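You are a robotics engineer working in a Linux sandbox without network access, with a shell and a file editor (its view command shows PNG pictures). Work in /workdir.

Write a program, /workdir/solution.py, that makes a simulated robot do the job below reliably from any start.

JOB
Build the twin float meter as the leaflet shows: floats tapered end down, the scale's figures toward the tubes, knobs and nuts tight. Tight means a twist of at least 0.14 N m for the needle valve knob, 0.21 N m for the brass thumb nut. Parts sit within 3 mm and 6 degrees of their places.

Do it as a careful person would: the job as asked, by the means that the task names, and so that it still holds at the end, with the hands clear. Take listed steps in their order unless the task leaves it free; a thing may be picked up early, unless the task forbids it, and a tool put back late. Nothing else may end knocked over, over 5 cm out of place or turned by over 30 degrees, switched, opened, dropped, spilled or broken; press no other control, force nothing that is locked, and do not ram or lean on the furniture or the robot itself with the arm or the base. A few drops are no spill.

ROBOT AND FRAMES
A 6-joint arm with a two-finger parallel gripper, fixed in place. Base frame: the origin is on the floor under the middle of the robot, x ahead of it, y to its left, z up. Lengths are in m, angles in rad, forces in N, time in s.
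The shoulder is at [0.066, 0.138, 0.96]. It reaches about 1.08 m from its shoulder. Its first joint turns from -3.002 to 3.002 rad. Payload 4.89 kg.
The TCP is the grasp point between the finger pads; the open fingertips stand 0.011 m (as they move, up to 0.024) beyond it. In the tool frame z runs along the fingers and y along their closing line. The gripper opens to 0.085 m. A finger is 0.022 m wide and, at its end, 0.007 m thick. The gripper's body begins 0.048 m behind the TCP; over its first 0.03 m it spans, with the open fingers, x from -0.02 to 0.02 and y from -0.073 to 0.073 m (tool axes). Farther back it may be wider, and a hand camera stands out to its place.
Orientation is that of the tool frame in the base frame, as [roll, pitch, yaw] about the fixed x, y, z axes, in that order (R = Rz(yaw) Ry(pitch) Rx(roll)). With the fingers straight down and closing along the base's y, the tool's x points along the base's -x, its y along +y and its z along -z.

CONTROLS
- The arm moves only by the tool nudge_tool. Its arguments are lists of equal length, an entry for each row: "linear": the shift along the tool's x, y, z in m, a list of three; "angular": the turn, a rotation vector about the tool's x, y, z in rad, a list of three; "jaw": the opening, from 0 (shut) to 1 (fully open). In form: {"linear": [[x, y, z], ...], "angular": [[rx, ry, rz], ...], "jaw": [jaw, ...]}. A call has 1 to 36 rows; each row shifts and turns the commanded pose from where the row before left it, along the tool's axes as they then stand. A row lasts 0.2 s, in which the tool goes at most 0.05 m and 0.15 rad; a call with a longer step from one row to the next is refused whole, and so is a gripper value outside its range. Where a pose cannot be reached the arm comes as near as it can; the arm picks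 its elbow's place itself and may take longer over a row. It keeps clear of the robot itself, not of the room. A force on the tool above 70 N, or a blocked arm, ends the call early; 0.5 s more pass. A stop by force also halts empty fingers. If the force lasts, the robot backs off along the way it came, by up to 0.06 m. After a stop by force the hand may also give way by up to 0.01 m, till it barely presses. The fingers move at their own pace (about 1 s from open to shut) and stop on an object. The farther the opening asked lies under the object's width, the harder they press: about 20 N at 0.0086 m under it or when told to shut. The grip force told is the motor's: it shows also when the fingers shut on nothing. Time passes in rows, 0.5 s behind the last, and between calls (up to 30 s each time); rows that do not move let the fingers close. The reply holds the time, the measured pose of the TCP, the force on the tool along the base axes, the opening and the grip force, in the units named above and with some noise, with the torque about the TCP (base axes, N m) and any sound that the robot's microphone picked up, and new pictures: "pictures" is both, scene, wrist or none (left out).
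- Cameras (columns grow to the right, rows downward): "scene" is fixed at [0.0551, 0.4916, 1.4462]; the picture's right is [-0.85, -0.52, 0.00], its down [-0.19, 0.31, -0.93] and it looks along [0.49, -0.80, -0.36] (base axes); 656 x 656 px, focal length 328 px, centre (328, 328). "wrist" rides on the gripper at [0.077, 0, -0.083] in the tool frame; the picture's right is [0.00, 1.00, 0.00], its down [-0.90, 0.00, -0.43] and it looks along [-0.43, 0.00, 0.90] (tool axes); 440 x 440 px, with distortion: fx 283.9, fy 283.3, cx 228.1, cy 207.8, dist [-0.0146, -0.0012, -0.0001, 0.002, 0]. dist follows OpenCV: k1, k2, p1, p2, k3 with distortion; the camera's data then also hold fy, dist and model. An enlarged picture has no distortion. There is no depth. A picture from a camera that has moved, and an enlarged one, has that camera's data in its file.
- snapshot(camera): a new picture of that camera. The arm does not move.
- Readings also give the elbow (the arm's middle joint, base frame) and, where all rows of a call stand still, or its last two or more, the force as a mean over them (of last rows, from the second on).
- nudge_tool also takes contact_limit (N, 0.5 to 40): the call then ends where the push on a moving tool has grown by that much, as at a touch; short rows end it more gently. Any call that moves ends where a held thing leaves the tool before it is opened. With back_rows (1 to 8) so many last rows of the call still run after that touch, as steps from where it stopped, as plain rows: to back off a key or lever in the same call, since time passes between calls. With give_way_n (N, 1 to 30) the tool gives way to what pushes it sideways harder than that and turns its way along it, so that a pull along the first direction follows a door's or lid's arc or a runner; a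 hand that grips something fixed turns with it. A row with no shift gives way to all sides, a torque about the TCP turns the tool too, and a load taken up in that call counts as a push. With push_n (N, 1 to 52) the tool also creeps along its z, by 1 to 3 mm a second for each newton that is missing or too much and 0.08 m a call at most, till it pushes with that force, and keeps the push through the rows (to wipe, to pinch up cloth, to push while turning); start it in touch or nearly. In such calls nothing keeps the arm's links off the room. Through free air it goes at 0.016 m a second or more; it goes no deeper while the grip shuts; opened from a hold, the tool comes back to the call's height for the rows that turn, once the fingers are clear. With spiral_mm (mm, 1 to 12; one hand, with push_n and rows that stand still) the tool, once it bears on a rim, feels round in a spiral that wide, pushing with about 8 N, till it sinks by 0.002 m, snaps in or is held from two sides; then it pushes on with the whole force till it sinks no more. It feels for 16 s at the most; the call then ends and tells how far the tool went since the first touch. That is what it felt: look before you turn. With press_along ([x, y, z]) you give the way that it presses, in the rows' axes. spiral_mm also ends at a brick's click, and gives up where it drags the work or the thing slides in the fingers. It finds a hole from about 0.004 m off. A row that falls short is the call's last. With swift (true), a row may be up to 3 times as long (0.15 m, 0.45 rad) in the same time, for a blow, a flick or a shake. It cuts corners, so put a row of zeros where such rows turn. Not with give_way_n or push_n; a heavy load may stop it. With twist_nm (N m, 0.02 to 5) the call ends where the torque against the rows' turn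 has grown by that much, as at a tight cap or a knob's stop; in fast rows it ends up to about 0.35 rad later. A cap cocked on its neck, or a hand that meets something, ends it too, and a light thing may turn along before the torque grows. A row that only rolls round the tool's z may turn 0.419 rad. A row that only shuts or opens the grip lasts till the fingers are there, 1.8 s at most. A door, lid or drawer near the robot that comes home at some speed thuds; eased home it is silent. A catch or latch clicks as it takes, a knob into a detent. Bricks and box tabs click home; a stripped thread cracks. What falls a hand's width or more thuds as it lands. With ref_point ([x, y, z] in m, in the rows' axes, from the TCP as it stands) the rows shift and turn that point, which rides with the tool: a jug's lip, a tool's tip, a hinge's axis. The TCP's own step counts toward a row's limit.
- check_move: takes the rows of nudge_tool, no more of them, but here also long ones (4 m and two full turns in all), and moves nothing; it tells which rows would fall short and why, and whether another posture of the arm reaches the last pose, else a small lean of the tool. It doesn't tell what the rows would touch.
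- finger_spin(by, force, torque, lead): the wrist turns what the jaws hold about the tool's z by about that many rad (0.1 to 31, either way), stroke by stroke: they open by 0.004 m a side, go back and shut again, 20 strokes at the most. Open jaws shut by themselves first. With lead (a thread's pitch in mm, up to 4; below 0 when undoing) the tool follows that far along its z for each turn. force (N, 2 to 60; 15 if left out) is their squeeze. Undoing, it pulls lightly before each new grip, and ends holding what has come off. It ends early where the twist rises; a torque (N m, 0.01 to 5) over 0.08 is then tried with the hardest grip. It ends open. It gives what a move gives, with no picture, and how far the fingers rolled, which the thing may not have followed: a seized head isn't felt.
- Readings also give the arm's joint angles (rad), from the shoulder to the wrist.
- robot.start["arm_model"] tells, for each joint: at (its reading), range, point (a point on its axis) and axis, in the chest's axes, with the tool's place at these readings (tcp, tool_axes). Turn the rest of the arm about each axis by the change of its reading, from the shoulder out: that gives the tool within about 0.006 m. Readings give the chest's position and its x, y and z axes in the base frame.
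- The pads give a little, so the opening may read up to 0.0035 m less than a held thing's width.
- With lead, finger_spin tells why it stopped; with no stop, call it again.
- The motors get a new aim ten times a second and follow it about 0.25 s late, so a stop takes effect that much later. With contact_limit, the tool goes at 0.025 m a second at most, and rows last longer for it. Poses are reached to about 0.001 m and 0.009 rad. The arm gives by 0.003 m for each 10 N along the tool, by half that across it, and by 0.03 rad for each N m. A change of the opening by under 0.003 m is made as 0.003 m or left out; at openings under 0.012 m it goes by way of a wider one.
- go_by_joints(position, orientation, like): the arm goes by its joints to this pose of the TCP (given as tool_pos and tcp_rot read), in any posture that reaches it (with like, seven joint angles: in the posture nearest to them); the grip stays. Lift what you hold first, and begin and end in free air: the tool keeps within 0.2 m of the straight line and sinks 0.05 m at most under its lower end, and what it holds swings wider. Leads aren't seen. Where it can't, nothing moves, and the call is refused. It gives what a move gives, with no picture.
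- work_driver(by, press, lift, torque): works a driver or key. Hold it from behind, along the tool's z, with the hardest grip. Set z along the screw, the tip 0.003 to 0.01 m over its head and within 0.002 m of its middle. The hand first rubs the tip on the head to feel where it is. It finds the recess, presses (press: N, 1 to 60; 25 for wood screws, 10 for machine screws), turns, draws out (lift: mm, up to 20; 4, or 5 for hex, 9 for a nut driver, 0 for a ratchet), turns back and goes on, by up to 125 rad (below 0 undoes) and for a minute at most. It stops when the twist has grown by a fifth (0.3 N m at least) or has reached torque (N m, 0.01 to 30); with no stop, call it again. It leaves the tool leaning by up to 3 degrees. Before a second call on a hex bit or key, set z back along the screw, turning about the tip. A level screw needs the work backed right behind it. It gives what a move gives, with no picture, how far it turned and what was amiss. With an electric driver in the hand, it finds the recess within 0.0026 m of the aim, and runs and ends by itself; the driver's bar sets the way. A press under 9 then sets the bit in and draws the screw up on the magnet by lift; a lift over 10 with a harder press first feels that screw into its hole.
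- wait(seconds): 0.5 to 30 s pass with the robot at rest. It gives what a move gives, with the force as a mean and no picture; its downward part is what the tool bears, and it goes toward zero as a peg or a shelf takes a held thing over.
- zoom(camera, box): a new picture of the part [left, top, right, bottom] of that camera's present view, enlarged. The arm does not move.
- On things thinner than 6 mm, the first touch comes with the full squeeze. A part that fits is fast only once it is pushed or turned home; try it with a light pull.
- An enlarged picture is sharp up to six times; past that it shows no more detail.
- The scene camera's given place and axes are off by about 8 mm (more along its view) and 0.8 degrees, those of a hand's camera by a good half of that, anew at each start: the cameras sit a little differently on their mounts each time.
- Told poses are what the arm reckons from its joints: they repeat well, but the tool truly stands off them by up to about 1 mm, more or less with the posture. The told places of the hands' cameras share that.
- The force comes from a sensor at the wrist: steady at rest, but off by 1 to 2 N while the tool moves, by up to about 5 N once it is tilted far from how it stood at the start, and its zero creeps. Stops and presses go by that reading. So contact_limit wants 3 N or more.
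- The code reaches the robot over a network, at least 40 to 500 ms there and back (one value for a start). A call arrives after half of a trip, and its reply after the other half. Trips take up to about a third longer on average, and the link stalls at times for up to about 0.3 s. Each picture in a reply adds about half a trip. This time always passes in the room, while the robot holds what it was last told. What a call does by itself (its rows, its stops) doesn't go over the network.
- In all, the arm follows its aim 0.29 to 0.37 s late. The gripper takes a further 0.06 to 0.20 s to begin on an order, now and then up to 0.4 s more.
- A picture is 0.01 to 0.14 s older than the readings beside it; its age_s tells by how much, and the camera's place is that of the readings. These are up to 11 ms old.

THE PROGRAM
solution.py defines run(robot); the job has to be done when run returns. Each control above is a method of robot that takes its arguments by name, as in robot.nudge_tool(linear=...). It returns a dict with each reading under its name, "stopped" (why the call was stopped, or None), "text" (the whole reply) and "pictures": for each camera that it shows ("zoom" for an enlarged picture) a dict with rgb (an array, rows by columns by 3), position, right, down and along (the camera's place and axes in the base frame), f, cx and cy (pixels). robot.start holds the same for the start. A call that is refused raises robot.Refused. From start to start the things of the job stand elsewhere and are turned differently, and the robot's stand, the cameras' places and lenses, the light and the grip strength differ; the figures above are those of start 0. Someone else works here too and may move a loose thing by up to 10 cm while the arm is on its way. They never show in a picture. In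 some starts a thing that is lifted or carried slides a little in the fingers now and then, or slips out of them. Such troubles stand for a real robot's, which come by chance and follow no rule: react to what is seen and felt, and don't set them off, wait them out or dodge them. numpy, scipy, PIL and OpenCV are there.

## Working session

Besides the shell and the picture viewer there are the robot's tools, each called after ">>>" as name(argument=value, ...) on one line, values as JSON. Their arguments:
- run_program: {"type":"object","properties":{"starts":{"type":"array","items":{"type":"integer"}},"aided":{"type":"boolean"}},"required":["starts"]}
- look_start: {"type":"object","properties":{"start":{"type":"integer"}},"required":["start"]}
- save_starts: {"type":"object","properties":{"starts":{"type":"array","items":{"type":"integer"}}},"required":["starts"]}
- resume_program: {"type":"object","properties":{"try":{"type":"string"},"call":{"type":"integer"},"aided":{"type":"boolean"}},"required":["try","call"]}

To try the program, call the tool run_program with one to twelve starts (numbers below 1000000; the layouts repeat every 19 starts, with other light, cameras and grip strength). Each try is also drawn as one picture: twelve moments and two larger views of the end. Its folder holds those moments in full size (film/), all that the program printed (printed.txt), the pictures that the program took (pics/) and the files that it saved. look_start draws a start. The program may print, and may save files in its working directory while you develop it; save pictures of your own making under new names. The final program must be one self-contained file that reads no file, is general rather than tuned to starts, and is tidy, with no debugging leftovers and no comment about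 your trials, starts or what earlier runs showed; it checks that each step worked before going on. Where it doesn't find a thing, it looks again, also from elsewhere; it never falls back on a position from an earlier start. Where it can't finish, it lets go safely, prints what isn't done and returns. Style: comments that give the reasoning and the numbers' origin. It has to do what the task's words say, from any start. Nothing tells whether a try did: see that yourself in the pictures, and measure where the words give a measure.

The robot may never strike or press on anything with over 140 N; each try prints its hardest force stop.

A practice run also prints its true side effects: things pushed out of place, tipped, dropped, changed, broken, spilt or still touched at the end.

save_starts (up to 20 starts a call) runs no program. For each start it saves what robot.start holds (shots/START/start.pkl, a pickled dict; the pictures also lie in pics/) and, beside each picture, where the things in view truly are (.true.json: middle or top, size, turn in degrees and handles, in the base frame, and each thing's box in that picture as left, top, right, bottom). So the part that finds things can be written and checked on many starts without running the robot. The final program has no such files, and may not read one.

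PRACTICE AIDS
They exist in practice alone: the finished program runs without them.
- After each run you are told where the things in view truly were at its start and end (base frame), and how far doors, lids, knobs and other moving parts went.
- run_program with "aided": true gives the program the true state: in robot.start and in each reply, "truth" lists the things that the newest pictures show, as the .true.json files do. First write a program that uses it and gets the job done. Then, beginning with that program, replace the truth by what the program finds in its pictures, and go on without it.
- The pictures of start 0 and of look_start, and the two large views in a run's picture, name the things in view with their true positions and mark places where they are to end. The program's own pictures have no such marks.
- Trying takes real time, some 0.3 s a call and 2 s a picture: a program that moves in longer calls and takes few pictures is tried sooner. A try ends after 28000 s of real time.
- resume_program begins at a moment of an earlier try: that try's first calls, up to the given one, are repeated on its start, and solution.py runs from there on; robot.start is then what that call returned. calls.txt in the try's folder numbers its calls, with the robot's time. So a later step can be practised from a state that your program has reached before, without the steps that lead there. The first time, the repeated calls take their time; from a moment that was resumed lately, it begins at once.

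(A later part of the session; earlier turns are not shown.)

```bash
cd /workdir && ls -la . dev data | head -100
```

```text
.:
total 44
drwxr-xr-x  8 agent agent 4096 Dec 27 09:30 .
drwxr-xr-x 22 root  root  4096 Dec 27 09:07 ..
drwxr-xr-x  2 agent agent 4096 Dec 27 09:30 data
drwxr-xr-x  2 agent agent 4096 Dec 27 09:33 dev
drwxr-xr-x  2 agent agent 4096 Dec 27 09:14 pics
drwxr-xr-x 27 agent agent 4096 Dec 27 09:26 runs
drwxr-xr-x 21 agent agent 4096 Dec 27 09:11 shots
-rw-r--r--  1 agent agent 5369 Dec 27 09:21 solution.py
drwxr-xr-x  3 agent agent 4096 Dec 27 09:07 start0

data:
total 587492
drwxr-xr-x 2 agent agent     4096 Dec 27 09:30 .
drwxr-xr-x 8 agent agent     4096 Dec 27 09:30 ..
-rw-r--r-- 1 agent agent 31660204 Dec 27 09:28 c0.pkl
-rw-r--r-- 1 agent agent 31660998 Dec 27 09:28 c1.pkl
-rw-r--r-- 1 agent agent 31660537 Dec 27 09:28 c10.pkl
-rw-r--r-- 1 agent agent 31660085 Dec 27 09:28 c11.pkl
-rw-r--r-- 1 agent agent 31658818 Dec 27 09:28 c12.pkl
-rw-r--r-- 1 agent agent 31660723 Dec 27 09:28 c13.pkl
-rw-r--r-- 1 agent agent 31660462 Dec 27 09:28 c14.pkl
-rw-r--r-- 1 agent agent 31659175 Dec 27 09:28 c15.pkl
-rw-r--r-- 1 agent agent 31661341 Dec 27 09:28 c16.pkl
-rw-r--r-- 1 agent agent 31658452 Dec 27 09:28 c17.pkl
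-rw-r--r-- 1 agent agent 31660756 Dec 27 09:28 c18.pkl
-rw-r--r-- 1 agent agent 31660843 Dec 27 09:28 c2.pkl
-rw-r--r-- 1 agent agent 31660751 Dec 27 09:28 c3.pkl
-rw-r--r-- 1 agent agent 31659358 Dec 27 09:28 c4.pkl
-rw-r--r-- 1 agent agent 31657209 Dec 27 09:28 c5.pkl
-rw-r--r-- 1 agent agent 31657063 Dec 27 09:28 c6.pkl
-rw-r--r-- 1 agent agent 31660432 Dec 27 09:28 c7.pkl
-rw-r--r-- 1 agent agent 31664473 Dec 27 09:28 c8.pkl
-rw-r--r-- 1 agent agent 31658713 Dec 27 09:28 c9.pkl
-rw-r--r-- 1 agent agent     6183 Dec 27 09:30 calib.pkl

dev:
total 80
drwxr-xr-x 2 agent agent 4096 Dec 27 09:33 .
drwxr-xr-x 8 agent agent 4096 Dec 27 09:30 ..
-rw-r--r-- 1 agent agent 2425 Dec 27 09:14 base0.py
-rw-r--r-- 1 agent agent 5369 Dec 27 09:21 collect.py
-rw-r--r-- 1 agent agent 1040 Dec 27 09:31 data.py
-rw-r--r-- 1 agent agent 4055 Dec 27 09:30 fitbase.py
-rw-r--r-- 1 agent agent 3497 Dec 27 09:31 fitparts.py
-rw-r--r-- 1 agent agent  407 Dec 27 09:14 mont.py
-rw-r--r-- 1 agent agent 9528 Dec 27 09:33 p1_geom.py
-rw-r--r-- 1 agent agent 4402 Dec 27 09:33 p2_models.py
-rw-r--r-- 1 agent agent 6659 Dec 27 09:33 p3_vision.py
-rw-r--r-- 1 agent agent 1296 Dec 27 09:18 t1.py
-rw-r--r-- 1 agent agent  405 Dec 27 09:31 t2.py
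-rw-r--r-- 1 agent agent 1466 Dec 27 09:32 t3.py
-rw-r--r-- 1 agent agent 2478 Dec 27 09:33 t4.py
```

```bash
cd /workdir && cat dev/p1_geom.py dev/p2_models.py
```

```text
import cv2
import numpy as np
from scipy.spatial.transform import Rotation

MM = 0.001
EX, EY, EZ = np.eye(3)


# ------------------------------------------------------------------ geometry

def unit(v):
    v = np.asarray(v, float)
    return v / np.maximum(np.linalg.norm(v, axis=-1, keepdims=True), 1e-12)


def turn(vector):
    """The rotation matrix of a rotation vector."""
    return cv2.Rodrigues(np.asarray(vector, float))[0]


def turn_vector(R):
    return Rotation.from_matrix(R).as_rotvec()


def swing(a, b):
    """The rotation vector of the shortest turn that takes direction a to b."""
    axis = np.cross(a, b)
    if np.linalg.norm(axis) < 1e-9:
        axis = np.cross(a, EX if abs(a[0]) < 0.9 else EY)
    return unit(axis) * angle(a, b)


def angle(a, b):
    return float(np.arctan2(np.linalg.norm(np.cross(a, b)), np.dot(a, b)))


def heading(azimuth):
    return np.array([np.cos(azimuth), np.sin(azimuth), 0.0])


def wrap(a):
    return (a + np.pi) % (2 * np.pi) - np.pi


class Pose:
    """A rigid placement: pose(points) takes points from its own frame to the outer one."""

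    def __init__(self, p=(0, 0, 0), R=None):
        self.p = np.array(p, float)
        self.R = np.eye(3) if R is None else np.array(R, float)

    def __call__(self, points):
        return np.asarray(points, float) @ self.R.T + self.p

    def __matmul__(self, other):
        return Pose(self(other.p), self.R @ other.R)

    def local(self, points):
        return (np.asarray(points, float) - self.p) @ self.R

    def inverse(self):
        return Pose(-self.p @ self.R, self.R.T)

    def shifted(self, by):
        return Pose(self.p + by, self.R)

    def turned(self, vector, about):
        R = turn(vector)
        return Pose(about + R @ (self.p - about), R @ self.R)

    @property
    def axis(self):
        return self.R[:, 2]

    @property
    def yaw(self):
        return float(np.arctan2(self.R[1, 0], self.R[0, 0]))


def level_pose(p, yaw=0.0):
    return Pose(p, turn(yaw * EZ))


# -------------------------------------------------------------------- shapes
# A shape tells the signed distance of points to its surface (for clearances and for what hides
# what) and its contour as seen from an eye (for fitting it to pictures). Sizes are given in mm.

STEP_EDGE, DARK_LINE = 0, 1


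class Contour:
    """Points on visible edges, with the edges' directions and their kind."""

    def __init__(self, points, tangents, kinds=STEP_EDGE):
        self.points = np.asarray(points, float).reshape(-1, 3)
        self.tangents = np.broadcast_to(tangents, self.points.shape)
        self.kinds = np.broadcast_to(kinds, len(self.points))

    def __getitem__(self, keep):
        return Contour(self.points[keep], self.tangents[keep], self.kinds[keep])

    def placed(self, pose):
        return Contour(pose(self.points), self.tangents @ pose.R.T, self.kinds)

    @staticmethod
    def join(pieces):
        return Contour(*(np.concatenate([getattr(c, name) for c in pieces])
                         for name in ("points", "tangents", "kinds")))


def segment(a, b, count):
    a, b = np.array(a, float), np.array(b, float)
    return Contour((a + np.outer((np.arange(count) + 0.5) / count, b - a)) * MM, unit(b - a))


def circle(x, y, z, radius, count=36, kind=STEP_EDGE):
    t = (np.arange(count) + 0.5) * 2 * np.pi / count
    c, s, o = np.cos(t), np.sin(t), np.zeros(count)
    return Contour((np.c_[c, s, o] * radius + [x, y, z]) * MM, np.c_[-s, c, o], kind)


def rectangle(x, y, z, half_x, half_y, counts, corner=2.0):
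    """A level rectangle's sides, without its rounded corners."""
    sides = []
    for s in (-1, 1):
        sides.append(segment((x - half_x + corner, y + s * half_y, z),
                             (x + half_x - corner, y + s * half_y, z), counts[0]))
        sides.append(segment((x + s * half_x, y - half_y + corner, z),
                             (x + s * half_x, y + half_y - corner, z), counts[1]))
    return Contour.join(sides)


def flanks(eye, x, y, low, high, count):
    """The two outline edges of an upright cone frustum; low and high are (radius, height)."""
    towards = np.arctan2(eye[1] / MM - y, eye[0] / MM - x)
    reach = max(np.hypot(eye[0] / MM - x, eye[1] / MM - y), 1e-6)
    slope = (high[0] - low[0]) / (high[1] - low[1])
    spread = np.arccos(np.clip((low[0] + slope * (eye[2] / MM - low[1])) / reach, -1, 1))
    return Contour.join([segment(heading(a) * low[0] + [x, y, low[1]],
                                 heading(a) * high[0] + [x, y, high[1]], count)
                         for a in (towards - spread, towards + spread)])


class Box:
    def __init__(self, xs, ys, zs):
        self.low, self.high = np.array([xs, ys, zs], float).T * MM

    def distance(self, points):
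        out = np.maximum(self.low - points, points - self.high)
        return np.linalg.norm(np.maximum(out, 0), axis=-1) + np.minimum(out.max(-1), 0)

    def corners(self):
        return np.array([[x, y, z] for x in (self.low[0], self.high[0])
                         for y in (self.low[1], self.high[1]) for z in (self.low[2], self.high[2])])


class Post:
    """An upright solid cylinder."""

    def __init__(self, x, y, radius, zs):
        self.middle, self.radius = np.array([x, y]) * MM, radius * MM
        self.low = np.array([x - radius, y - radius, zs[0]]) * MM
        self.high = np.array([x + radius, y + radius, zs[1]]) * MM

    def distance(self, points):
        side = np.hypot(points[..., 0] - self.middle[0], points[..., 1] - self.middle[1]) - self.radius
        end = np.maximum(self.low[2] - points[..., 2], points[..., 2] - self.high[2])
        return np.hypot(np.maximum(side, 0), np.maximum(end, 0)) + np.minimum(np.maximum(side, end), 0)


def blocked(points, eye, solid, pose=None, skin=0.15 * MM):
    """Which of the points are hidden from the eye by the solid, which stands at the pose."""
    if pose is not None:
        points, eye = pose.local(points), pose.local(eye)
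    ray = eye - points
    length = np.linalg.norm(ray, axis=1)
    ray = ray / length[:, None]
    with np.errstate(divide="ignore", invalid="ignore"):
        a, b = (solid.low - MM - points) / ray, (solid.high + MM - points) / ray
    enter = np.maximum(np.nanmax(np.minimum(a, b), 1), 0.4 * MM)
    leave = np.minimum(np.nanmin(np.maximum(a, b), 1), length)
    hidden = np.zeros(len(points), bool)
    near = np.flatnonzero(enter < leave)
    if len(near):
        # The steps are closest where the ray sets out, since a point's own body hides it there.
        t = enter[near, None] + (leave - enter)[near, None] * np.linspace(0, 1, 22) ** 1.5
        hidden[near] = (solid.distance(points[near, None] + t[..., None] * ray[near, None]) < -skin).any(1)
    return hidden


class Shape:
    """A thing made of simple solids, with the edges by which it is recognised."""

    def __init__(self, solids, edges, posts=(), clear=False):
        self.solids, self.fixed_edges, self.posts = solids, edges, posts
        self.opaque = [] if clear else solids
        self.low = np.min([s.low for s in solids], 0)
        self.high = np.max([s.high for s in solids], 0)
        self.middle = (self.low + self.high) / 2
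        self.size = float(np.linalg.norm(self.high - self.low))

    def all_edges(self, eye):
        return Contour.join(self.fixed_edges + [flanks(eye, *post) for post in self.posts])

    def contour(self, eye):
        edges = self.all_edges(eye)
        hidden = np.zeros(len(edges.points), bool)
        for solid in self.opaque:
            hidden |= blocked(edges.points, eye, solid)
        return edges[~hidden]


class Lathe:
    """A solid of revolution about z; its profile lists (radius, height) round the material."""
    CELL, MARGIN = 0.1, 3.0

    def __init__(self, profile):
        profile = np.array(profile, float)
        radius, height = profile.max(0)
        self.low = np.array([-radius, -radius, 0]) * MM
        self.high = np.array([radius, radius, height]) * MM
        # The distances are tabled over a section through the whole body, then halved at the axis.
        columns, rows = int((radius + self.MARGIN) / self.CELL), int((height + 2 * self.MARGIN) / self.CELL)
        section = np.zeros((rows, 2 * columns + 1), np.uint8)
        for side in (-1, 1):
            outline = np.c_[columns + side * profile[:, 0] / self.CELL, (profile[:, 1] + self.MARGIN) / self.CELL]
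            cv2.fillPoly(section, [np.round(outline).astype(np.int32)], 1)
        outside, inside = (cv2.distanceTransform(m, cv2.DIST_L2, 5) for m in (1 - section, section))
        self.table = ((outside - np.maximum(inside - 1, 0)) * self.CELL * MM)[:, columns:]

    def distance(self, points):
        r = np.hypot(points[..., 0], points[..., 1]) / (self.CELL * MM)
        z = (points[..., 2] / MM + self.MARGIN) / self.CELL
        column, row = np.minimum(r, self.table.shape[1] - 1), np.clip(z, 0, self.table.shape[0] - 1)
        beyond = np.hypot(r - column, z - row) * self.CELL * MM
        return self.table[np.rint(row).astype(int), np.rint(column).astype(int)] + beyond


def turned_shape(profile, marks=()):
    """A turned part. Its profile starts on the axis and runs out, up and back in."""
    edges = [circle(0, 0, z, r, int(14 + 2 * r)) for r, z in profile if r > 0]
    posts = [(0, 0, low, high, int(np.clip((high[1] - low[1]) / 1.5, 1, 16)))
             for low, high in zip(profile, profile[1:]) if high[1] - low[1] > 1.4]
    return Shape([Lathe(profile)], edges + list(marks), posts)


# ------------------------------------------------------- the things of the job
# All sizes are in mm, measured by fitting these models to enlarged pictures. Each thing's frame
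# has its origin under its middle and z up, as it stands in the finished meter.

BLOCK_TOP, PORT_TOP, ROD_TOP = 40, 49, 184
TUBE_LINE, ROD_X, SOCKET_X, PORT_X, PORT_Y = 8, 54, 22, 34, -45
FRONT_SLOT, BACK_SLOT = -18, 34

# The base's x runs to the right and its y to the back, as seen from the knobs' side.
BASE = Shape(
    [Box((-90, 90), (-68, 68), (0, 14)), Box((-66, 66), (-60, 44), (0, BLOCK_TOP)),
     Box((-88, 88), (-18, -2), (14, 36))]
    + [Post(s * ROD_X, TUBE_LINE, 4, (BLOCK_TOP, ROD_TOP)) for s in (-1, 1)]
    + [Post(s * PORT_X, PORT_Y, 8, (BLOCK_TOP, PORT_TOP)) for s in (-1, 1)],
    [rectangle(0, -8, BLOCK_TOP + 0.2, 66, 52, (24, 20), 4),
     circle(-SOCKET_X, TUBE_LINE, BLOCK_TOP + 0.2, 17, 32), circle(SOCKET_X, TUBE_LINE, BLOCK_TOP + 0.2, 14, 28)]
    + [rectangle(0, y, BLOCK_TOP + 0.2, 40.3, 2.3, (16, 2), 1) for y in (FRONT_SLOT, BACK_SLOT)]
    + [circle(s * PORT_X, PORT_Y, PORT_TOP + 0.3, r, n) for s in (-1, 1) for r, n in ((7.9, 20), (4.3, 14))]
    + [circle(s * ROD_X, TUBE_LINE, ROD_TOP, 3, 10) for s in (-1, 1)],
    [(s * ROD_X, TUBE_LINE, (4, BLOCK_TOP + 3), (4, 160), 10) for s in (-1, 1)])


def bush_shape(r):
    return turned_shape([(0, 0), (r - 1.2, 0), (r, 1.2), (r, 18), (r - 1.9, 18), (r - 3.1, 16.8), (r - 3.1, 8), (0, 8)],
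                        [circle(0, 0, 8, 1.4, 8)])


def stop_shape(r):
    return turned_shape([(0, 0), (r - 6.3, 0), (r - 4.8, 1.5), (r - 4.8, 8), (r - 1, 8), (r, 9), (r, 19),
                         (r - 1, 20), (0, 20)])


def float_shape(r, foot):
    return turned_shape([(0, 0), (foot, 0), (r, 6), (r, 19), (r, 22.5), (r - 0.4, 23), (0, 23)])


KNOB_SHAPE = turned_shape([(0, 0), (1, 0), (3, 3.6), (3, 8.5), (5.8, 8.5), (5.8, 16.5), (12, 16.5), (13, 17.4),
                           (13, 28.7), (11.9, 30), (0, 30)])
NUT_SHAPE = turned_shape([(4.3, 0), (8, 0), (8, 5), (13.2, 5), (14, 5.8), (14, 14), (13.2, 15), (4.3, 15)])


def tube_shape(r):
    """Clear glass: it hides nothing of itself and is known by its five dark rings."""
    rings = [circle(0, 0, z, r, 36, DARK_LINE) for z in (20, 35, 50, 65, 80)]
    return Shape([Lathe([(r - 3, 0), (r, 0), (r, 100), (r - 3, 100)])], rings + [circle(0, 0, 100, r, 24)], clear=True)


def plate_shape(marks, flank_top):
    """A plate 80 x 4 x 104 with its face toward -y; marks are edges on that face as (x, z, x, z)."""
    edges = [rectangle(0, 0, 104, 40, 2, (20, 2), 0.7)]
    edges += [segment((s * 40, y, flank_top), (s * 40, y, 103), 10) for s in (-1, 1) for y in (-2, 2)]
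    edges += [segment((a, -2, b), (c, -2, d), int(2 + np.hypot(c - a, d - b) / 5)) for a, b, c, d in marks]
    return Shape([Box((-40, 40), (-2, 2), (0, 104))], edges)


SCALE_SHAPE = plate_shape([(s * 17, 94.5, s * 38, 94.5) for s in (-1, 1)]
                          + [(s * 15.7, 95, s * 15.7, 102) for s in (-1, 1)], 20)
GUARD_SHAPE = plate_shape([(-39, 94, 39, 94)], 20)
HEAD_SHAPE = Shape([Box((-66, 66), (-17, 17), (0, 16))],
                   [rectangle(0, 0, z, 66, 17, (24, 8), 5) for z in (0, 16)]
                   + [circle(s * ROD_X, 0, 16, 4.7, 20) for s in (-1, 1)])

TRAY_FLOOR, TRAY_RIM = 4, 12


def tray_shape(holders, edges):
    rims = [Box((-125, 125), sorted((s * 126, s * 130)), (0, TRAY_RIM)) for s in (-1, 1)]
    rims += [Box(sorted((s * 121, s * 125)), (-130, 130), (0, TRAY_RIM)) for s in (-1, 1)]
    return Shape([Box((-125, 125), (-130, 130), (0, TRAY_FLOOR))] + rims + holders,
                 [rectangle(0, 0, TRAY_RIM, 124.3 - w, 129.3 - w, (30, 30), 5) for w in (0, 3)] + edges)


TUBE_HOLDERS = ((-60.5, 84, 16.5), (39.5, 84, 13.5))
KNOB_HOLDERS = ((-88, -87), (-28, -87))
SCALE_HOLDER, GUARD_HOLDER = 103.5, 47.5
TUBE_TRAY = tray_shape([Post(x, y, r, (0, 16)) for x, y, r in TUBE_HOLDERS],
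                       [circle(x, y, 16, r - w, 16) for x, y, r in TUBE_HOLDERS for w in (0, 3)])
FRAME_TRAY = tray_shape([Box((-46, 46), (y - 6, y + 6), (0, 20)) for y in (SCALE_HOLDER, GUARD_HOLDER)]
                        + [Post(x, y, 7, (0, 12)) for x, y in KNOB_HOLDERS],
                        [rectangle(0, y, 20, 46, 6, (10, 2)) for y in (SCALE_HOLDER, GUARD_HOLDER)]
                        + [circle(x, y, 12, r, 10) for x, y in KNOB_HOLDERS for r in (3.5, 7)])
```

```bash
cd /workdir && cat dev/p3_vision.py dev/data.py dev/fitbase.py dev/base0.py dev/collect.py
```

```text
# ------------------------------------------------------------------ pictures

class View:
    """A picture without distortion, and where its camera stood.

    The camera's frame has x to the picture's right, y down and z along the view. `mount` holds
    how the camera truly sits against its told place; it is shared by all views of one camera.
    """

    def __init__(self, picture, mount):
        self.rgb, self.mount = picture["rgb"], mount
        self.f, self.centre = picture["f"], np.array([picture["cx"], picture["cy"]]) - 0.5
        u, _, vt = np.linalg.svd(np.c_[picture["right"], picture["down"], picture["along"]])
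        self.told = Pose(picture["position"], u @ vt)
        self.side = self.rgb.shape[0]
        # A root evens out the contrast between dark and bright parts of the picture.
        self.tone = cv2.GaussianBlur((self.rgb.astype(np.float32) / 255 + 0.03) ** 0.7, (0, 0), 0.8)
        self.covered = np.zeros(self.rgb.shape[:2], np.uint8)

    @property
    def camera(self):
        return self.told @ self.mount.error

    def project(self, points):
        q = self.camera.local(points)
        return self.centre + self.f * q[..., :2] / np.maximum(q[..., 2:], 0.005)

    def scale(self, point):
        """Pixels per metre at a point."""
        return self.f / max(self.camera.local(point)[2], 0.005)

    def rays(self, pixels):
        flat = (np.asarray(pixels, float) - self.centre) / self.f
        return unit(np.concatenate([flat, np.ones_like(flat[..., :1])], -1)) @ self.camera.R.T

    def on_plane(self, pixels, height):
        eye, rays = self.camera.p, self.rays(pixels)
        return eye + rays * (height - eye[2]) / np.minimum(rays[..., 2:], -0.02)

    def shows(self, points, border=2):
        """Which points fall inside the picture and aren't behind the gripper."""
        pixels = self.project(points)
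        inside = ((pixels > border) & (pixels < self.side - 1 - border)).all(-1)
        at = np.clip(np.rint(pixels), 0, self.side - 1).astype(int)
        return inside & (self.covered[at[..., 1], at[..., 0]] == 0)

    def sample(self, image, pixels):
        pixels = np.asarray(pixels, np.float32)
        return cv2.remap(image, pixels[..., 0], pixels[..., 1], cv2.INTER_LINEAR, borderMode=cv2.BORDER_REPLICATE)


class Mount:
    def __init__(self):
        self.error = Pose()


def seen_contour(view, shape, pose, others=()):
    """The shape's contour in the outer frame, less what the other (shape, pose) pairs hide."""
    eye = view.camera.p
    contour = shape.contour(pose.local(eye)).placed(pose)
    contour = contour[view.shows(contour.points)]
    for other, place in others:
        for solid in other.opaque:
            contour = contour[~blocked(contour.points, eye, solid, place, skin=-0.5 * MM)]
    return contour


class Match:
    """For each point of a contour, the picture's edge that lies across it within reach (m)."""
    FAINT = 0.006  # tone per pixel: about twice what grain gives

    def __init__(self, view, contour, reach):
        self.view, self.points = view, contour.points
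        pixels = view.project(contour.points)
        along = unit(view.project(contour.points + 1e-4 * contour.tangents) - pixels)
        self.normals = np.c_[-along[:, 1], along[:, 0]]
        self.scale = view.scale(contour.points.mean(0))
        span = max(reach * self.scale, 2.0)
        steps = np.arange(-int(span) - 3, int(span) + 4)
        across = pixels[:, None] + steps[:, None] * self.normals[:, None]
        tone = sum(view.sample(view.tone, across + s * along[:, None]) for s in (-2, 0, 2)) / 3
        step = np.linalg.norm(tone[:, 3:-1] - tone[:, 1:-3], axis=2) / 2
        grey = tone.mean(2)
        line = (np.minimum(grey[:, :-4], grey[:, 4:]) - grey[:, 2:-2]) / 1.5
        response = np.where((contour.kinds == DARK_LINE)[:, None], line, step)
        left, middle, right = response[:, :-2], response[:, 1:-1], response[:, 2:]
        offsets = steps[3:-3]
        peak = (middle >= left) & (middle > right) & (middle > self.FAINT)
        merit = peak * np.maximum(middle, 0) ** 0.5 * np.exp(-(offsets / span) ** 2)
        rows, best = np.arange(len(pixels)), merit.argmax(1)
        a, b, c = left[rows, best], middle[rows, best], right[rows, best]
        found = merit[rows, best] > 0
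        self.offsets = found * (offsets[best] + np.clip(0.5 * (a - c) / np.minimum(a - 2 * b + c, -1e-9), -1, 1))
        self.strength = found * np.clip(b / (4 * self.FAINT), 0, 1)
        self.targets = pixels + self.offsets[:, None] * self.normals

    def weights(self, spread):
        """Weights that fade for edges farther off than the spread (m)."""
        return self.strength / (1 + (self.offsets / max(spread * self.scale, 0.6)) ** 2) ** 2

    def slopes(self, about):
        """How each offset (m) shrinks with a shift and a turn of the contour about a point."""
        camera = self.view.camera
        q = camera.local(self.points)
        n = self.normals
        push = np.c_[n, -(n * q[:, :2]).sum(1) / q[:, 2]] @ camera.R.T * (self.view.f / self.scale / q[:, 2:])
        return np.c_[push, np.cross(self.points - about, push)]


def fit(views, shape, pose, reaches, stiffness=(0, 0, 0, 0, 0, 0), others=()):
    """Moves the pose till the shape's contour lies on the pictures' edges.

    `reaches` (mm) narrow from round to round. `stiffness` ties the shifts and turns along the
    outer axes to the first pose, each worth so many edge points (turns as if on a 10 mm arm).
    Returns the pose and the share of the contour that lies on edges.
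    """
    first, support = pose, 0.0
    arm = np.array([1, 1, 1, 0.01, 0.01, 0.01]) ** 2
    for reach in np.asarray(reaches) * MM:
        middle = pose(shape.middle)
        gone = np.r_[middle - first(shape.middle), turn_vector(pose.R @ first.R.T)]
        normal, pull = np.diag((np.add(stiffness, 0.1)) * arm), -np.multiply(stiffness, arm) * gone
        supports = []
        for view in views:
            contour = seen_contour(view, shape, pose, others)
            if len(contour.points) < 6:
                continue
            match = Match(view, contour, reach)
            weights, slopes = match.weights(reach / 2), match.slopes(middle)
            normal += slopes.T @ (slopes * weights[:, None])
            pull += slopes.T @ (weights * match.offsets / match.scale)
            supports.append(match.weights(0.3 * MM))
        if not supports:
            return pose, 0.0
        step = np.linalg.solve(normal, pull)
        pose = pose.turned(step[3:], middle).shifted(step[:3])
        support = float(np.concatenate(supports).mean())
    return pose, support
import pickle
def load(s):
    log,T=pickle.load(open(f'/workdir/data/c{s}.pkl','rb'));m=Mount()
    c=pickle.load(open('/workdir/data/calib.pkl','rb'))[s];m.error=Pose(c[0],c[1])
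    V=[(tag,View(r['pictures']['zoom'],m)) for tag,a,r in log if 'zoom' in r['pictures']]
    for t in T:
        P=np.array(t['centre']);t['views']=[v for tag,v in V if tag=='part:'+t['name'] and np.abs(v.project(P)-220).max()<110]
    return V,T,Pose(c[2],c[3]),m
def draw(v,items,k=1,crop=None):
    im=cv2.resize(v.rgb,None,fx=k,fy=k,interpolation=cv2.INTER_CUBIC)
    for pts in items:
        for u in v.project(pts): cv2.circle(im,tuple(np.rint((u+0.5)*k-0.5).astype(int).tolist()),1 if k>1 else 0,(255,0,255),-1)
    if crop is not None:
        u=(v.project(crop[0])*k).astype(int);h=crop[1];im=cv2.copyMakeBorder(im,h,h,h,h,0)[u[1]:u[1]+2*h,u[0]:u[0]+2*h]
    return im
def sheet(ims,n,name='pics/a.png'):
    ims=list(ims);ims+=[ims[0]*0]*(-len(ims)%n)
    cv2.imwrite(name,np.vstack([np.hstack(ims[i:i+n]) for i in range(0,len(ims),n)])[...,::-1])
import pickle,sys
exec(open('dev/p1_geom.py').read());exec(open('dev/p3_vision.py').read())
from scipy.optimize import least_squares
names='top hx hy by sy sxw sxn rw rn s1 s2 sl sw px py pz pro pri rx rr rtop rtr'.split()
d0=np.array([38,67.3,53,-8,8,22,22,17.3,14.3,-18.4,34.5,41.2,2.4,34.5,-45.7,46,8,4.4,55,4,184,3.3])
def base(d):
    g=dict(zip(names,d));globals().update(g)
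    E=[rectangle(0,by,top,hx,hy,(24,20),4),circle(-sxw,sy,top,rw,32),circle(sxn,sy,top,rn,28)]
    E+=[rectangle(0,s,top,sl,sw,(16,2),1) for s in(s1,s2)]
    for s in(-1,1):E+=[circle(s*px,py,pz,pro,20),circle(s*px,py,pz,pri,14),circle(s*rx,sy,rtop,rtr,10)]
    return Shape([Box((-hx,hx),(by-hy,by+hy),(0,top))]+[Post(s*rx,sy,rr,(0,rtop)) for s in(-1,1)]+[Post(s*px,py,pro,(0,pz)) for s in(-1,1)],E,[(s*rx,sy,(rr,top+3),(rr,160),10) for s in(-1,1)])
D=[]
for s in range(19):
    log,T=pickle.load(open(f'data/c{s}.pkl','rb'));m=Mount()
    b=[t for t in T if 'base' in t['name']][0]
    V=[View(r['pictures']['zoom'],m) for tag,a,r in log if tag=='base']
    if s<2:
        for tag,a,r in log[2:6]:
            tool=Pose(a['tool_pos'],Rotation.from_euler('xyz',a['tcp_rot']).as_matrix());c=tool.inverse()@View(r['pictures']['zoom'],m).told;print(c.p.round(5),turn_vector(c.R).round(4),c.R[:,2].round(4))
    D.append(dict(m=m,V=V,pose=level_pose([*b['centre'][:2],0.74],np.radians(b['yaw'])),true=b))
def calib(e,sh,reaches,zprior=1e-3):
    for reach in reaches:
        H=np.diag([1e-3,1e-3,zprior,1e-6]+[1e-3]*3+[1e-4]*3);g=np.zeros(10);g[2]=zprior*(0.74-e['pose'].p[2]);sc=[]
        for v in e['V']:
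            M=Match(v,seen_contour(v,sh,e['pose']),reach);w=M.weights(reach/2);cam=v.camera
            Jb=M.slopes(e['pose'].p)[:,[0,1,2,5]];Jc=-M.slopes(cam.p);Jc=np.c_[Jc[:,:3]@cam.R,Jc[:,3:]@cam.R]
            J=np.c_[Jb,Jc];H+=J.T@(J*w[:,None]);g+=J.T@(w*M.offsets/M.scale);sc.append(M.weights(0.0004).mean())
        x=np.linalg.solve(H,g)
        e['pose']=e['pose'].turned(x[3]*EZ,e['pose'].p).shifted(x[:3]);e['m'].error=e['m'].error@Pose(x[4:7],turn(x[7:]))
    return sc
d=d0.copy()
for e in D: calib(e,base(d),[.01,.01,.01,.008,.008,.006,.006,.004,.004,.003,.002,.002],1e3)
for it in range(6):
    sh=base(d);shs=[base(d+0.05*np.eye(len(d))[k]) for k in range(len(d))]
    n=len(d);HH=np.eye(n)*1e-9;gg=np.zeros(n);reach=[.003,.002,.0015,.001,.0008,.0008][it]
    for e in D:
        calib(e,sh,[reach]*2,1e3)
        H=np.diag([0]*n+[1e-3,1e-3,1e3,1e-6]+[1e-3]*3+[1e-4]*3);g=np.zeros(n+10)
        for v in e['V']:
            cam=v.camera;eye=e['pose'].local(cam.p);C=sh.all_edges(eye);keep=v.shows(e['pose'](C.points))
            for so in sh.solids: keep&=~blocked(C.points,eye,so)
            M=Match(v,C[keep].placed(e['pose']),reach);w=M.weights(reach/2)
            S=M.slopes(e['pose'].p);Jd=np.stack([(((q.all_edges(eye).points-C.points)[keep]@e['pose'].R.T)*S[:,:3]).sum(1)/0.05 for q in shs],1)
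            Jc=-M.slopes(cam.p);J=np.c_[Jd,S[:,[0,1,2,5]],Jc[:,:3]@cam.R,Jc[:,3:]@cam.R];H+=J.T@(J*w[:,None]);g+=J.T@(w*M.offsets/M.scale)
        K=H[:n,n:]@np.linalg.inv(H[n:,n:]);HH+=H[:n,:n]-K@H[n:,:n];gg+=g[:n]-K@g[n:]
    for k in (3,20): HH[k,k]+=1e3   # block's y offset and the rods' height fix the frame
    d+=np.linalg.solve(HH,gg)
print(dict(zip(names,d.round(2).tolist())))
sh=base(d)
for s,e in enumerate(D):
    sc=calib(e,sh,[.001,.001,.0008,.0008],1e-3)
    print(s,'base err',((e['pose'].p-[*e['true']['centre'][:2],0.74])*1e3).round(1),round(np.degrees(wrap(e['pose'].yaw-np.radians(e['true']['yaw']))),2),'cam',(e['m'].error.p*1e3).round(1),np.degrees(turn_vector(e['m'].error.R)).round(2),np.round(sc,2))
pickle.dump([(e['m'].error.p,e['m'].error.R,e['pose'].p,e['pose'].R) for e in D],open('data/calib.pkl','wb'))
ims=[]
for v in D[3]['V'][:2]:
    im=cv2.resize(v.rgb,None,fx=2,fy=2,interpolation=cv2.INTER_CUBIC)
    for u in v.project(seen_contour(v,sh,D[3]['pose']).points): cv2.circle(im,tuple(np.rint(u*2+0.5).astype(int).tolist()),1,(255,0,0),-1)
    ims.append(im)
cv2.imwrite('pics/a.png',np.hstack(ims)[...,::-1])
import numpy as np, cv2, json, pickle, time
from scipy.spatial.transform import Rotation as Rot
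def rpy2R(a): return Rot.from_euler('xyz',a).as_matrix()
def R2rpy(R): return Rot.from_matrix(R).as_euler('xyz')
def Rv(v): return Rot.from_rotvec(v).as_matrix()
def unit(v):
    v=np.array(v,float); return v/np.linalg.norm(v)
def down(yaw,tilt=0.0):
    # tool x points along azimuth yaw; tilt>0 leans the fingers toward -x
    x=np.array([np.cos(yaw),np.sin(yaw),0]);z=np.array([0,0,-1.]);y=np.cross(z,x)
    return np.c_[x,y,z]@Rv([0,-tilt,0])
CAMP=np.array([0.077,0,-0.083]);CAMA=unit([-0.43,0,0.9])
class Arm:
    def __init__(s,robot):
        s.r=robot;s.last=robot.start;s.jaw=1.0;s.sync()
    def sync(s):
        s.p=np.array(s.last['tool_pos']);s.R=rpy2R(s.last['tcp_rot'])
    def rows(s,p,R,step=0.045,ang=0.14):
        rv=Rot.from_matrix(s.R.T@R).as_rotvec()
        n=int(max(1,np.ceil(np.linalg.norm(p-s.p)/step),np.ceil(np.linalg.norm(rv)/ang)))
        L=[];A=[];Rc=s.R.copy()
        for i in range(n):
            L.append((Rc.T@(p-s.p)/n).tolist());A.append((rv/n).tolist());Rc=Rc@Rv(rv/n)
        return L,A
    def go(s,p=None,R=None,jaw=None,step=0.045,ang=0.14,hold=0,**kw):
        p=s.p if p is None else np.array(p,float);R=s.R if R is None else R
        if jaw is not None:s.jaw=jaw
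        L,A=s.rows(p,R,step,ang)
        L+=[[0,0,0]]*hold;A+=[[0,0,0]]*hold
        for i in range(0,len(L),36):
            s.last=s.r.nudge_tool(linear=L[i:i+36],angular=A[i:i+36],jaw=[s.jaw]*len(L[i:i+36]),**kw)
            if s.last['stopped']:
                print('STOP',s.last['stopped']);s.sync();return s.last
        s.p=p;s.R=R
        return s.last
    def lookat(s,t,yaw,tilt,d,**kw):
        R=down(yaw,tilt);c=np.array(t)-d*(R@CAMA)
        return s.go(c-R@CAMP,R,**kw)
def proj(pic,P):
    d=np.atleast_2d(P)-pic['position'];z=d@pic['along']
    return np.c_[pic['cx']+pic['f']*(d@pic['right'])/z,pic['cy']+pic['f']*(d@pic['down'])/z]
def wristcam(a):
    R=rpy2R(a.last['tcp_rot']);p=np.array(a.last['tool_pos'])
    return dict(position=p+R@CAMP,right=R@[0,1,0],down=R@unit([-.9,0,-.43]),along=R@CAMA,f=283.9,cx=228.1,cy=207.8)
def zoomat(a,P,size):
    c=wristcam(a);u=proj(c,P)[0];z=(np.array(P)-c['position'])@c['along'];h=max(37,size*283.9/z/2)
    h=min(h,219);u=np.clip(u,h,440-h)
    return a.r.zoom(camera='wrist',box=[int(u[0]-h),int(u[1]-h),int(u[0]-h)+int(2*h),int(u[1]-h)+int(2*h)])
import numpy as np, cv2, json, pickle, time
from scipy.spatial.transform import Rotation as Rot
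def rpy2R(a): return Rot.from_euler('xyz',a).as_matrix()
def R2rpy(R): return Rot.from_matrix(R).as_euler('xyz')
def Rv(v): return Rot.from_rotvec(v).as_matrix()
def unit(v):
    v=np.array(v,float); return v/np.linalg.norm(v)
def down(yaw,tilt=0.0):
    # tool x points along azimuth yaw; tilt>0 leans the fingers toward -x
    x=np.array([np.cos(yaw),np.sin(yaw),0]);z=np.array([0,0,-1.]);y=np.cross(z,x)
    return np.c_[x,y,z]@Rv([0,-tilt,0])
CAMP=np.array([0.077,0,-0.083]);CAMA=unit([-0.43,0,0.9])
class Arm:
    def __init__(s,robot):
        s.r=robot;s.last=robot.start;s.jaw=1.0;s.sync()
    def sync(s):
        s.p=np.array(s.last['tool_pos']);s.R=rpy2R(s.last['tcp_rot'])
    def rows(s,p,R,step=0.045,ang=0.14):
        rv=Rot.from_matrix(s.R.T@R).as_rotvec()
        n=int(max(1,np.ceil(np.linalg.norm(p-s.p)/step),np.ceil(np.linalg.norm(rv)/ang)))
        L=[];A=[];Rc=s.R.copy()
        for i in range(n):
            L.append((Rc.T@(p-s.p)/n).tolist());A.append((rv/n).tolist());Rc=Rc@Rv(rv/n)
        return L,A
    def go(s,p=None,R=None,jaw=None,step=0.045,ang=0.14,hold=0,**kw):
        p=s.p if p is None else np.array(p,float);R=s.R if R is None else R
        if jaw is not None:s.jaw=jaw
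        L,A=s.rows(p,R,step,ang)
        L+=[[0,0,0]]*hold;A+=[[0,0,0]]*hold
        for i in range(0,len(L),36):
            s.last=s.r.nudge_tool(linear=L[i:i+36],angular=A[i:i+36],jaw=[s.jaw]*len(L[i:i+36]),**kw)
            if s.last['stopped']:
                print('STOP',s.last['stopped']);s.sync();return s.last
        s.p=p;s.R=R
        return s.last
    def lookat(s,t,yaw,tilt,d,**kw):
        R=down(yaw,tilt);c=np.array(t)-d*(R@CAMA)
        return s.go(c-R@CAMP,R,**kw)
def proj(pic,P):
    d=np.atleast_2d(P)-pic['position'];z=d@pic['along']
    return np.c_[pic['cx']+pic['f']*(d@pic['right'])/z,pic['cy']+pic['f']*(d@pic['down'])/z]
def wristcam(a):
    R=rpy2R(a.last['tcp_rot']);p=np.array(a.last['tool_pos'])
    return dict(position=p+R@CAMP,right=R@[0,1,0],down=R@unit([-.9,0,-.43]),along=R@CAMA,f=283.9,cx=228.1,cy=207.8)
def zoomat(a,P,size):
    c=wristcam(a);u=proj(c,P)[0];z=(np.array(P)-c['position'])@c['along'];h=max(37,size*283.9/z/2)
    h=min(h,219);u=np.clip(u,h,440-h)
    return a.r.zoom(camera='wrist',box=[int(u[0]-h),int(u[1]-h),int(u[0]-h)+int(2*h),int(u[1]-h)+int(2*h)])
def bench(pic):
    X,Y=np.meshgrid(np.arange(-1.3,1.3,0.005),np.arange(-1.3,1.3,0.005))
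    P=np.c_[X.ravel(),Y.ravel(),np.full(X.size,0.74)]
    uv=proj(pic,P);uv[(P-pic['position'])@pic['along']<0.05]=-10
    uv=uv.reshape(*X.shape,2).astype('f4')-0.5
    f=cv2.remap(pic['rgb'],uv[...,0],uv[...,1],cv2.INTER_LINEAR).astype(float)+1
    m=(f[...,2]/f[...,0]>1.3)&(f[...,1]/f[...,0]>1.15)&(f[...,2]>40)
    n,lab,st,cen=cv2.connectedComponentsWithStats(m.astype('u1'))
    k=1+np.argmax(st[1:,4]);rect=cv2.minAreaRect(np.argwhere(lab==k)[:,::-1])
    c=np.array(rect[0])*0.005-1.3
    an=np.radians(rect[2]+(90 if rect[1][0]>rect[1][1] else 0))
    if np.array([np.cos(an),np.sin(an)])@c>0: an+=np.pi
    return np.r_[c,0.74],an
def run(robot):
    a=Arm(robot);T={};log=[]
    def upd(r):
        for t in r.get('truth',[]):
            for k in list(T):
                if k[0]==t['name'] and (np.linalg.norm(np.subtract(k[1],t['centre']))<0.02 or not any(w in k[0] for w in('knob','nut'))): del T[k]
            T[(t['name'],tuple(t['centre']))]=t
    def rec(tag,r):
        upd(r);log.append((tag,{k:v for k,v in a.last.items() if k!='pictures'},r))
    def get(n): return [t for k,t in T.items() if n in k[0]]
    upd(robot.start)
    c,yaw=bench(robot.start['pictures']['scene']);F=np.array([np.cos(yaw),np.sin(yaw),0])
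    a.go([a.p[0],a.p[1],1.2])
    rec('over',a.lookat(c+0.05*F,yaw,-0.15,0.68,hold=2,pictures='wrist'))
    rec('overz',zoomat(a,c+0.06*F,0.5))
    b=get('base')
    B=np.array(b[0]['centre']) if b else c+0.06*F
    B[2]=0.778
    if b: yaw=np.radians(b[0]['yaw']-90)
    F=np.array([np.cos(yaw),np.sin(yaw),0]);X=np.array([-F[1],F[0],0])
    for dy,tl,d in((0,-0.3,0.33),(1.3,0.1,0.34),(0,0.25,0.34),(-1.3,0.1,0.34)):
        a.lookat(B,yaw+dy,tl,d,hold=3)
        rec('base',zoomat(a,B,0.19))
    for sx in(-1,1):
        C=B+sx*0.28*X+0.01*F;C[2]=0.74
        a.lookat(C,yaw,-0.35,0.5,hold=3)
        rec('top',zoomat(a,C,0.5))
        for dy in(-0.6,0.6):
            a.lookat(C,yaw+dy,0.1,0.56,hold=3)
            for u in(0,1):
                for v in(0,1):
                    rec('obl',robot.zoom(camera='wrist',box=[98+u*124,84+v*104,98+u*124+136,84+v*104+136]))
    parts=[t for t in T.values() if not any(w in t['name'] for w in('tray','base','leaf'))]
    parts.sort(key=lambda t:-np.dot(t['centre'],X))
    for dy,tl,d in((0.7,0.1,0.39),(-0.7,-0.1,0.34)):
        for t in parts:
            P=np.array(t['centre'])
            a.lookat(P,yaw+dy,tl,d,hold=2)
            rec('part:'+t['name'],zoomat(a,P,max(t['size'])*1.2+0.03))
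        parts=parts[::-1]
    f=open('table.txt','w')
    for t in sorted(T.values(),key=lambda t:t['name']):
        d=np.array(t['centre'])-B
        print(f"{t['name']:20s} {d@X:6.3f} {-d@F:6.3f} {t['centre'][2]} yaw {(t['yaw']-np.degrees(yaw)-90+180)%360-180:5.0f} tilt {t['tilt']}",file=f)
    f.close()
    pickle.dump((log,list(T.values())),open('log1.pkl','wb'))
```

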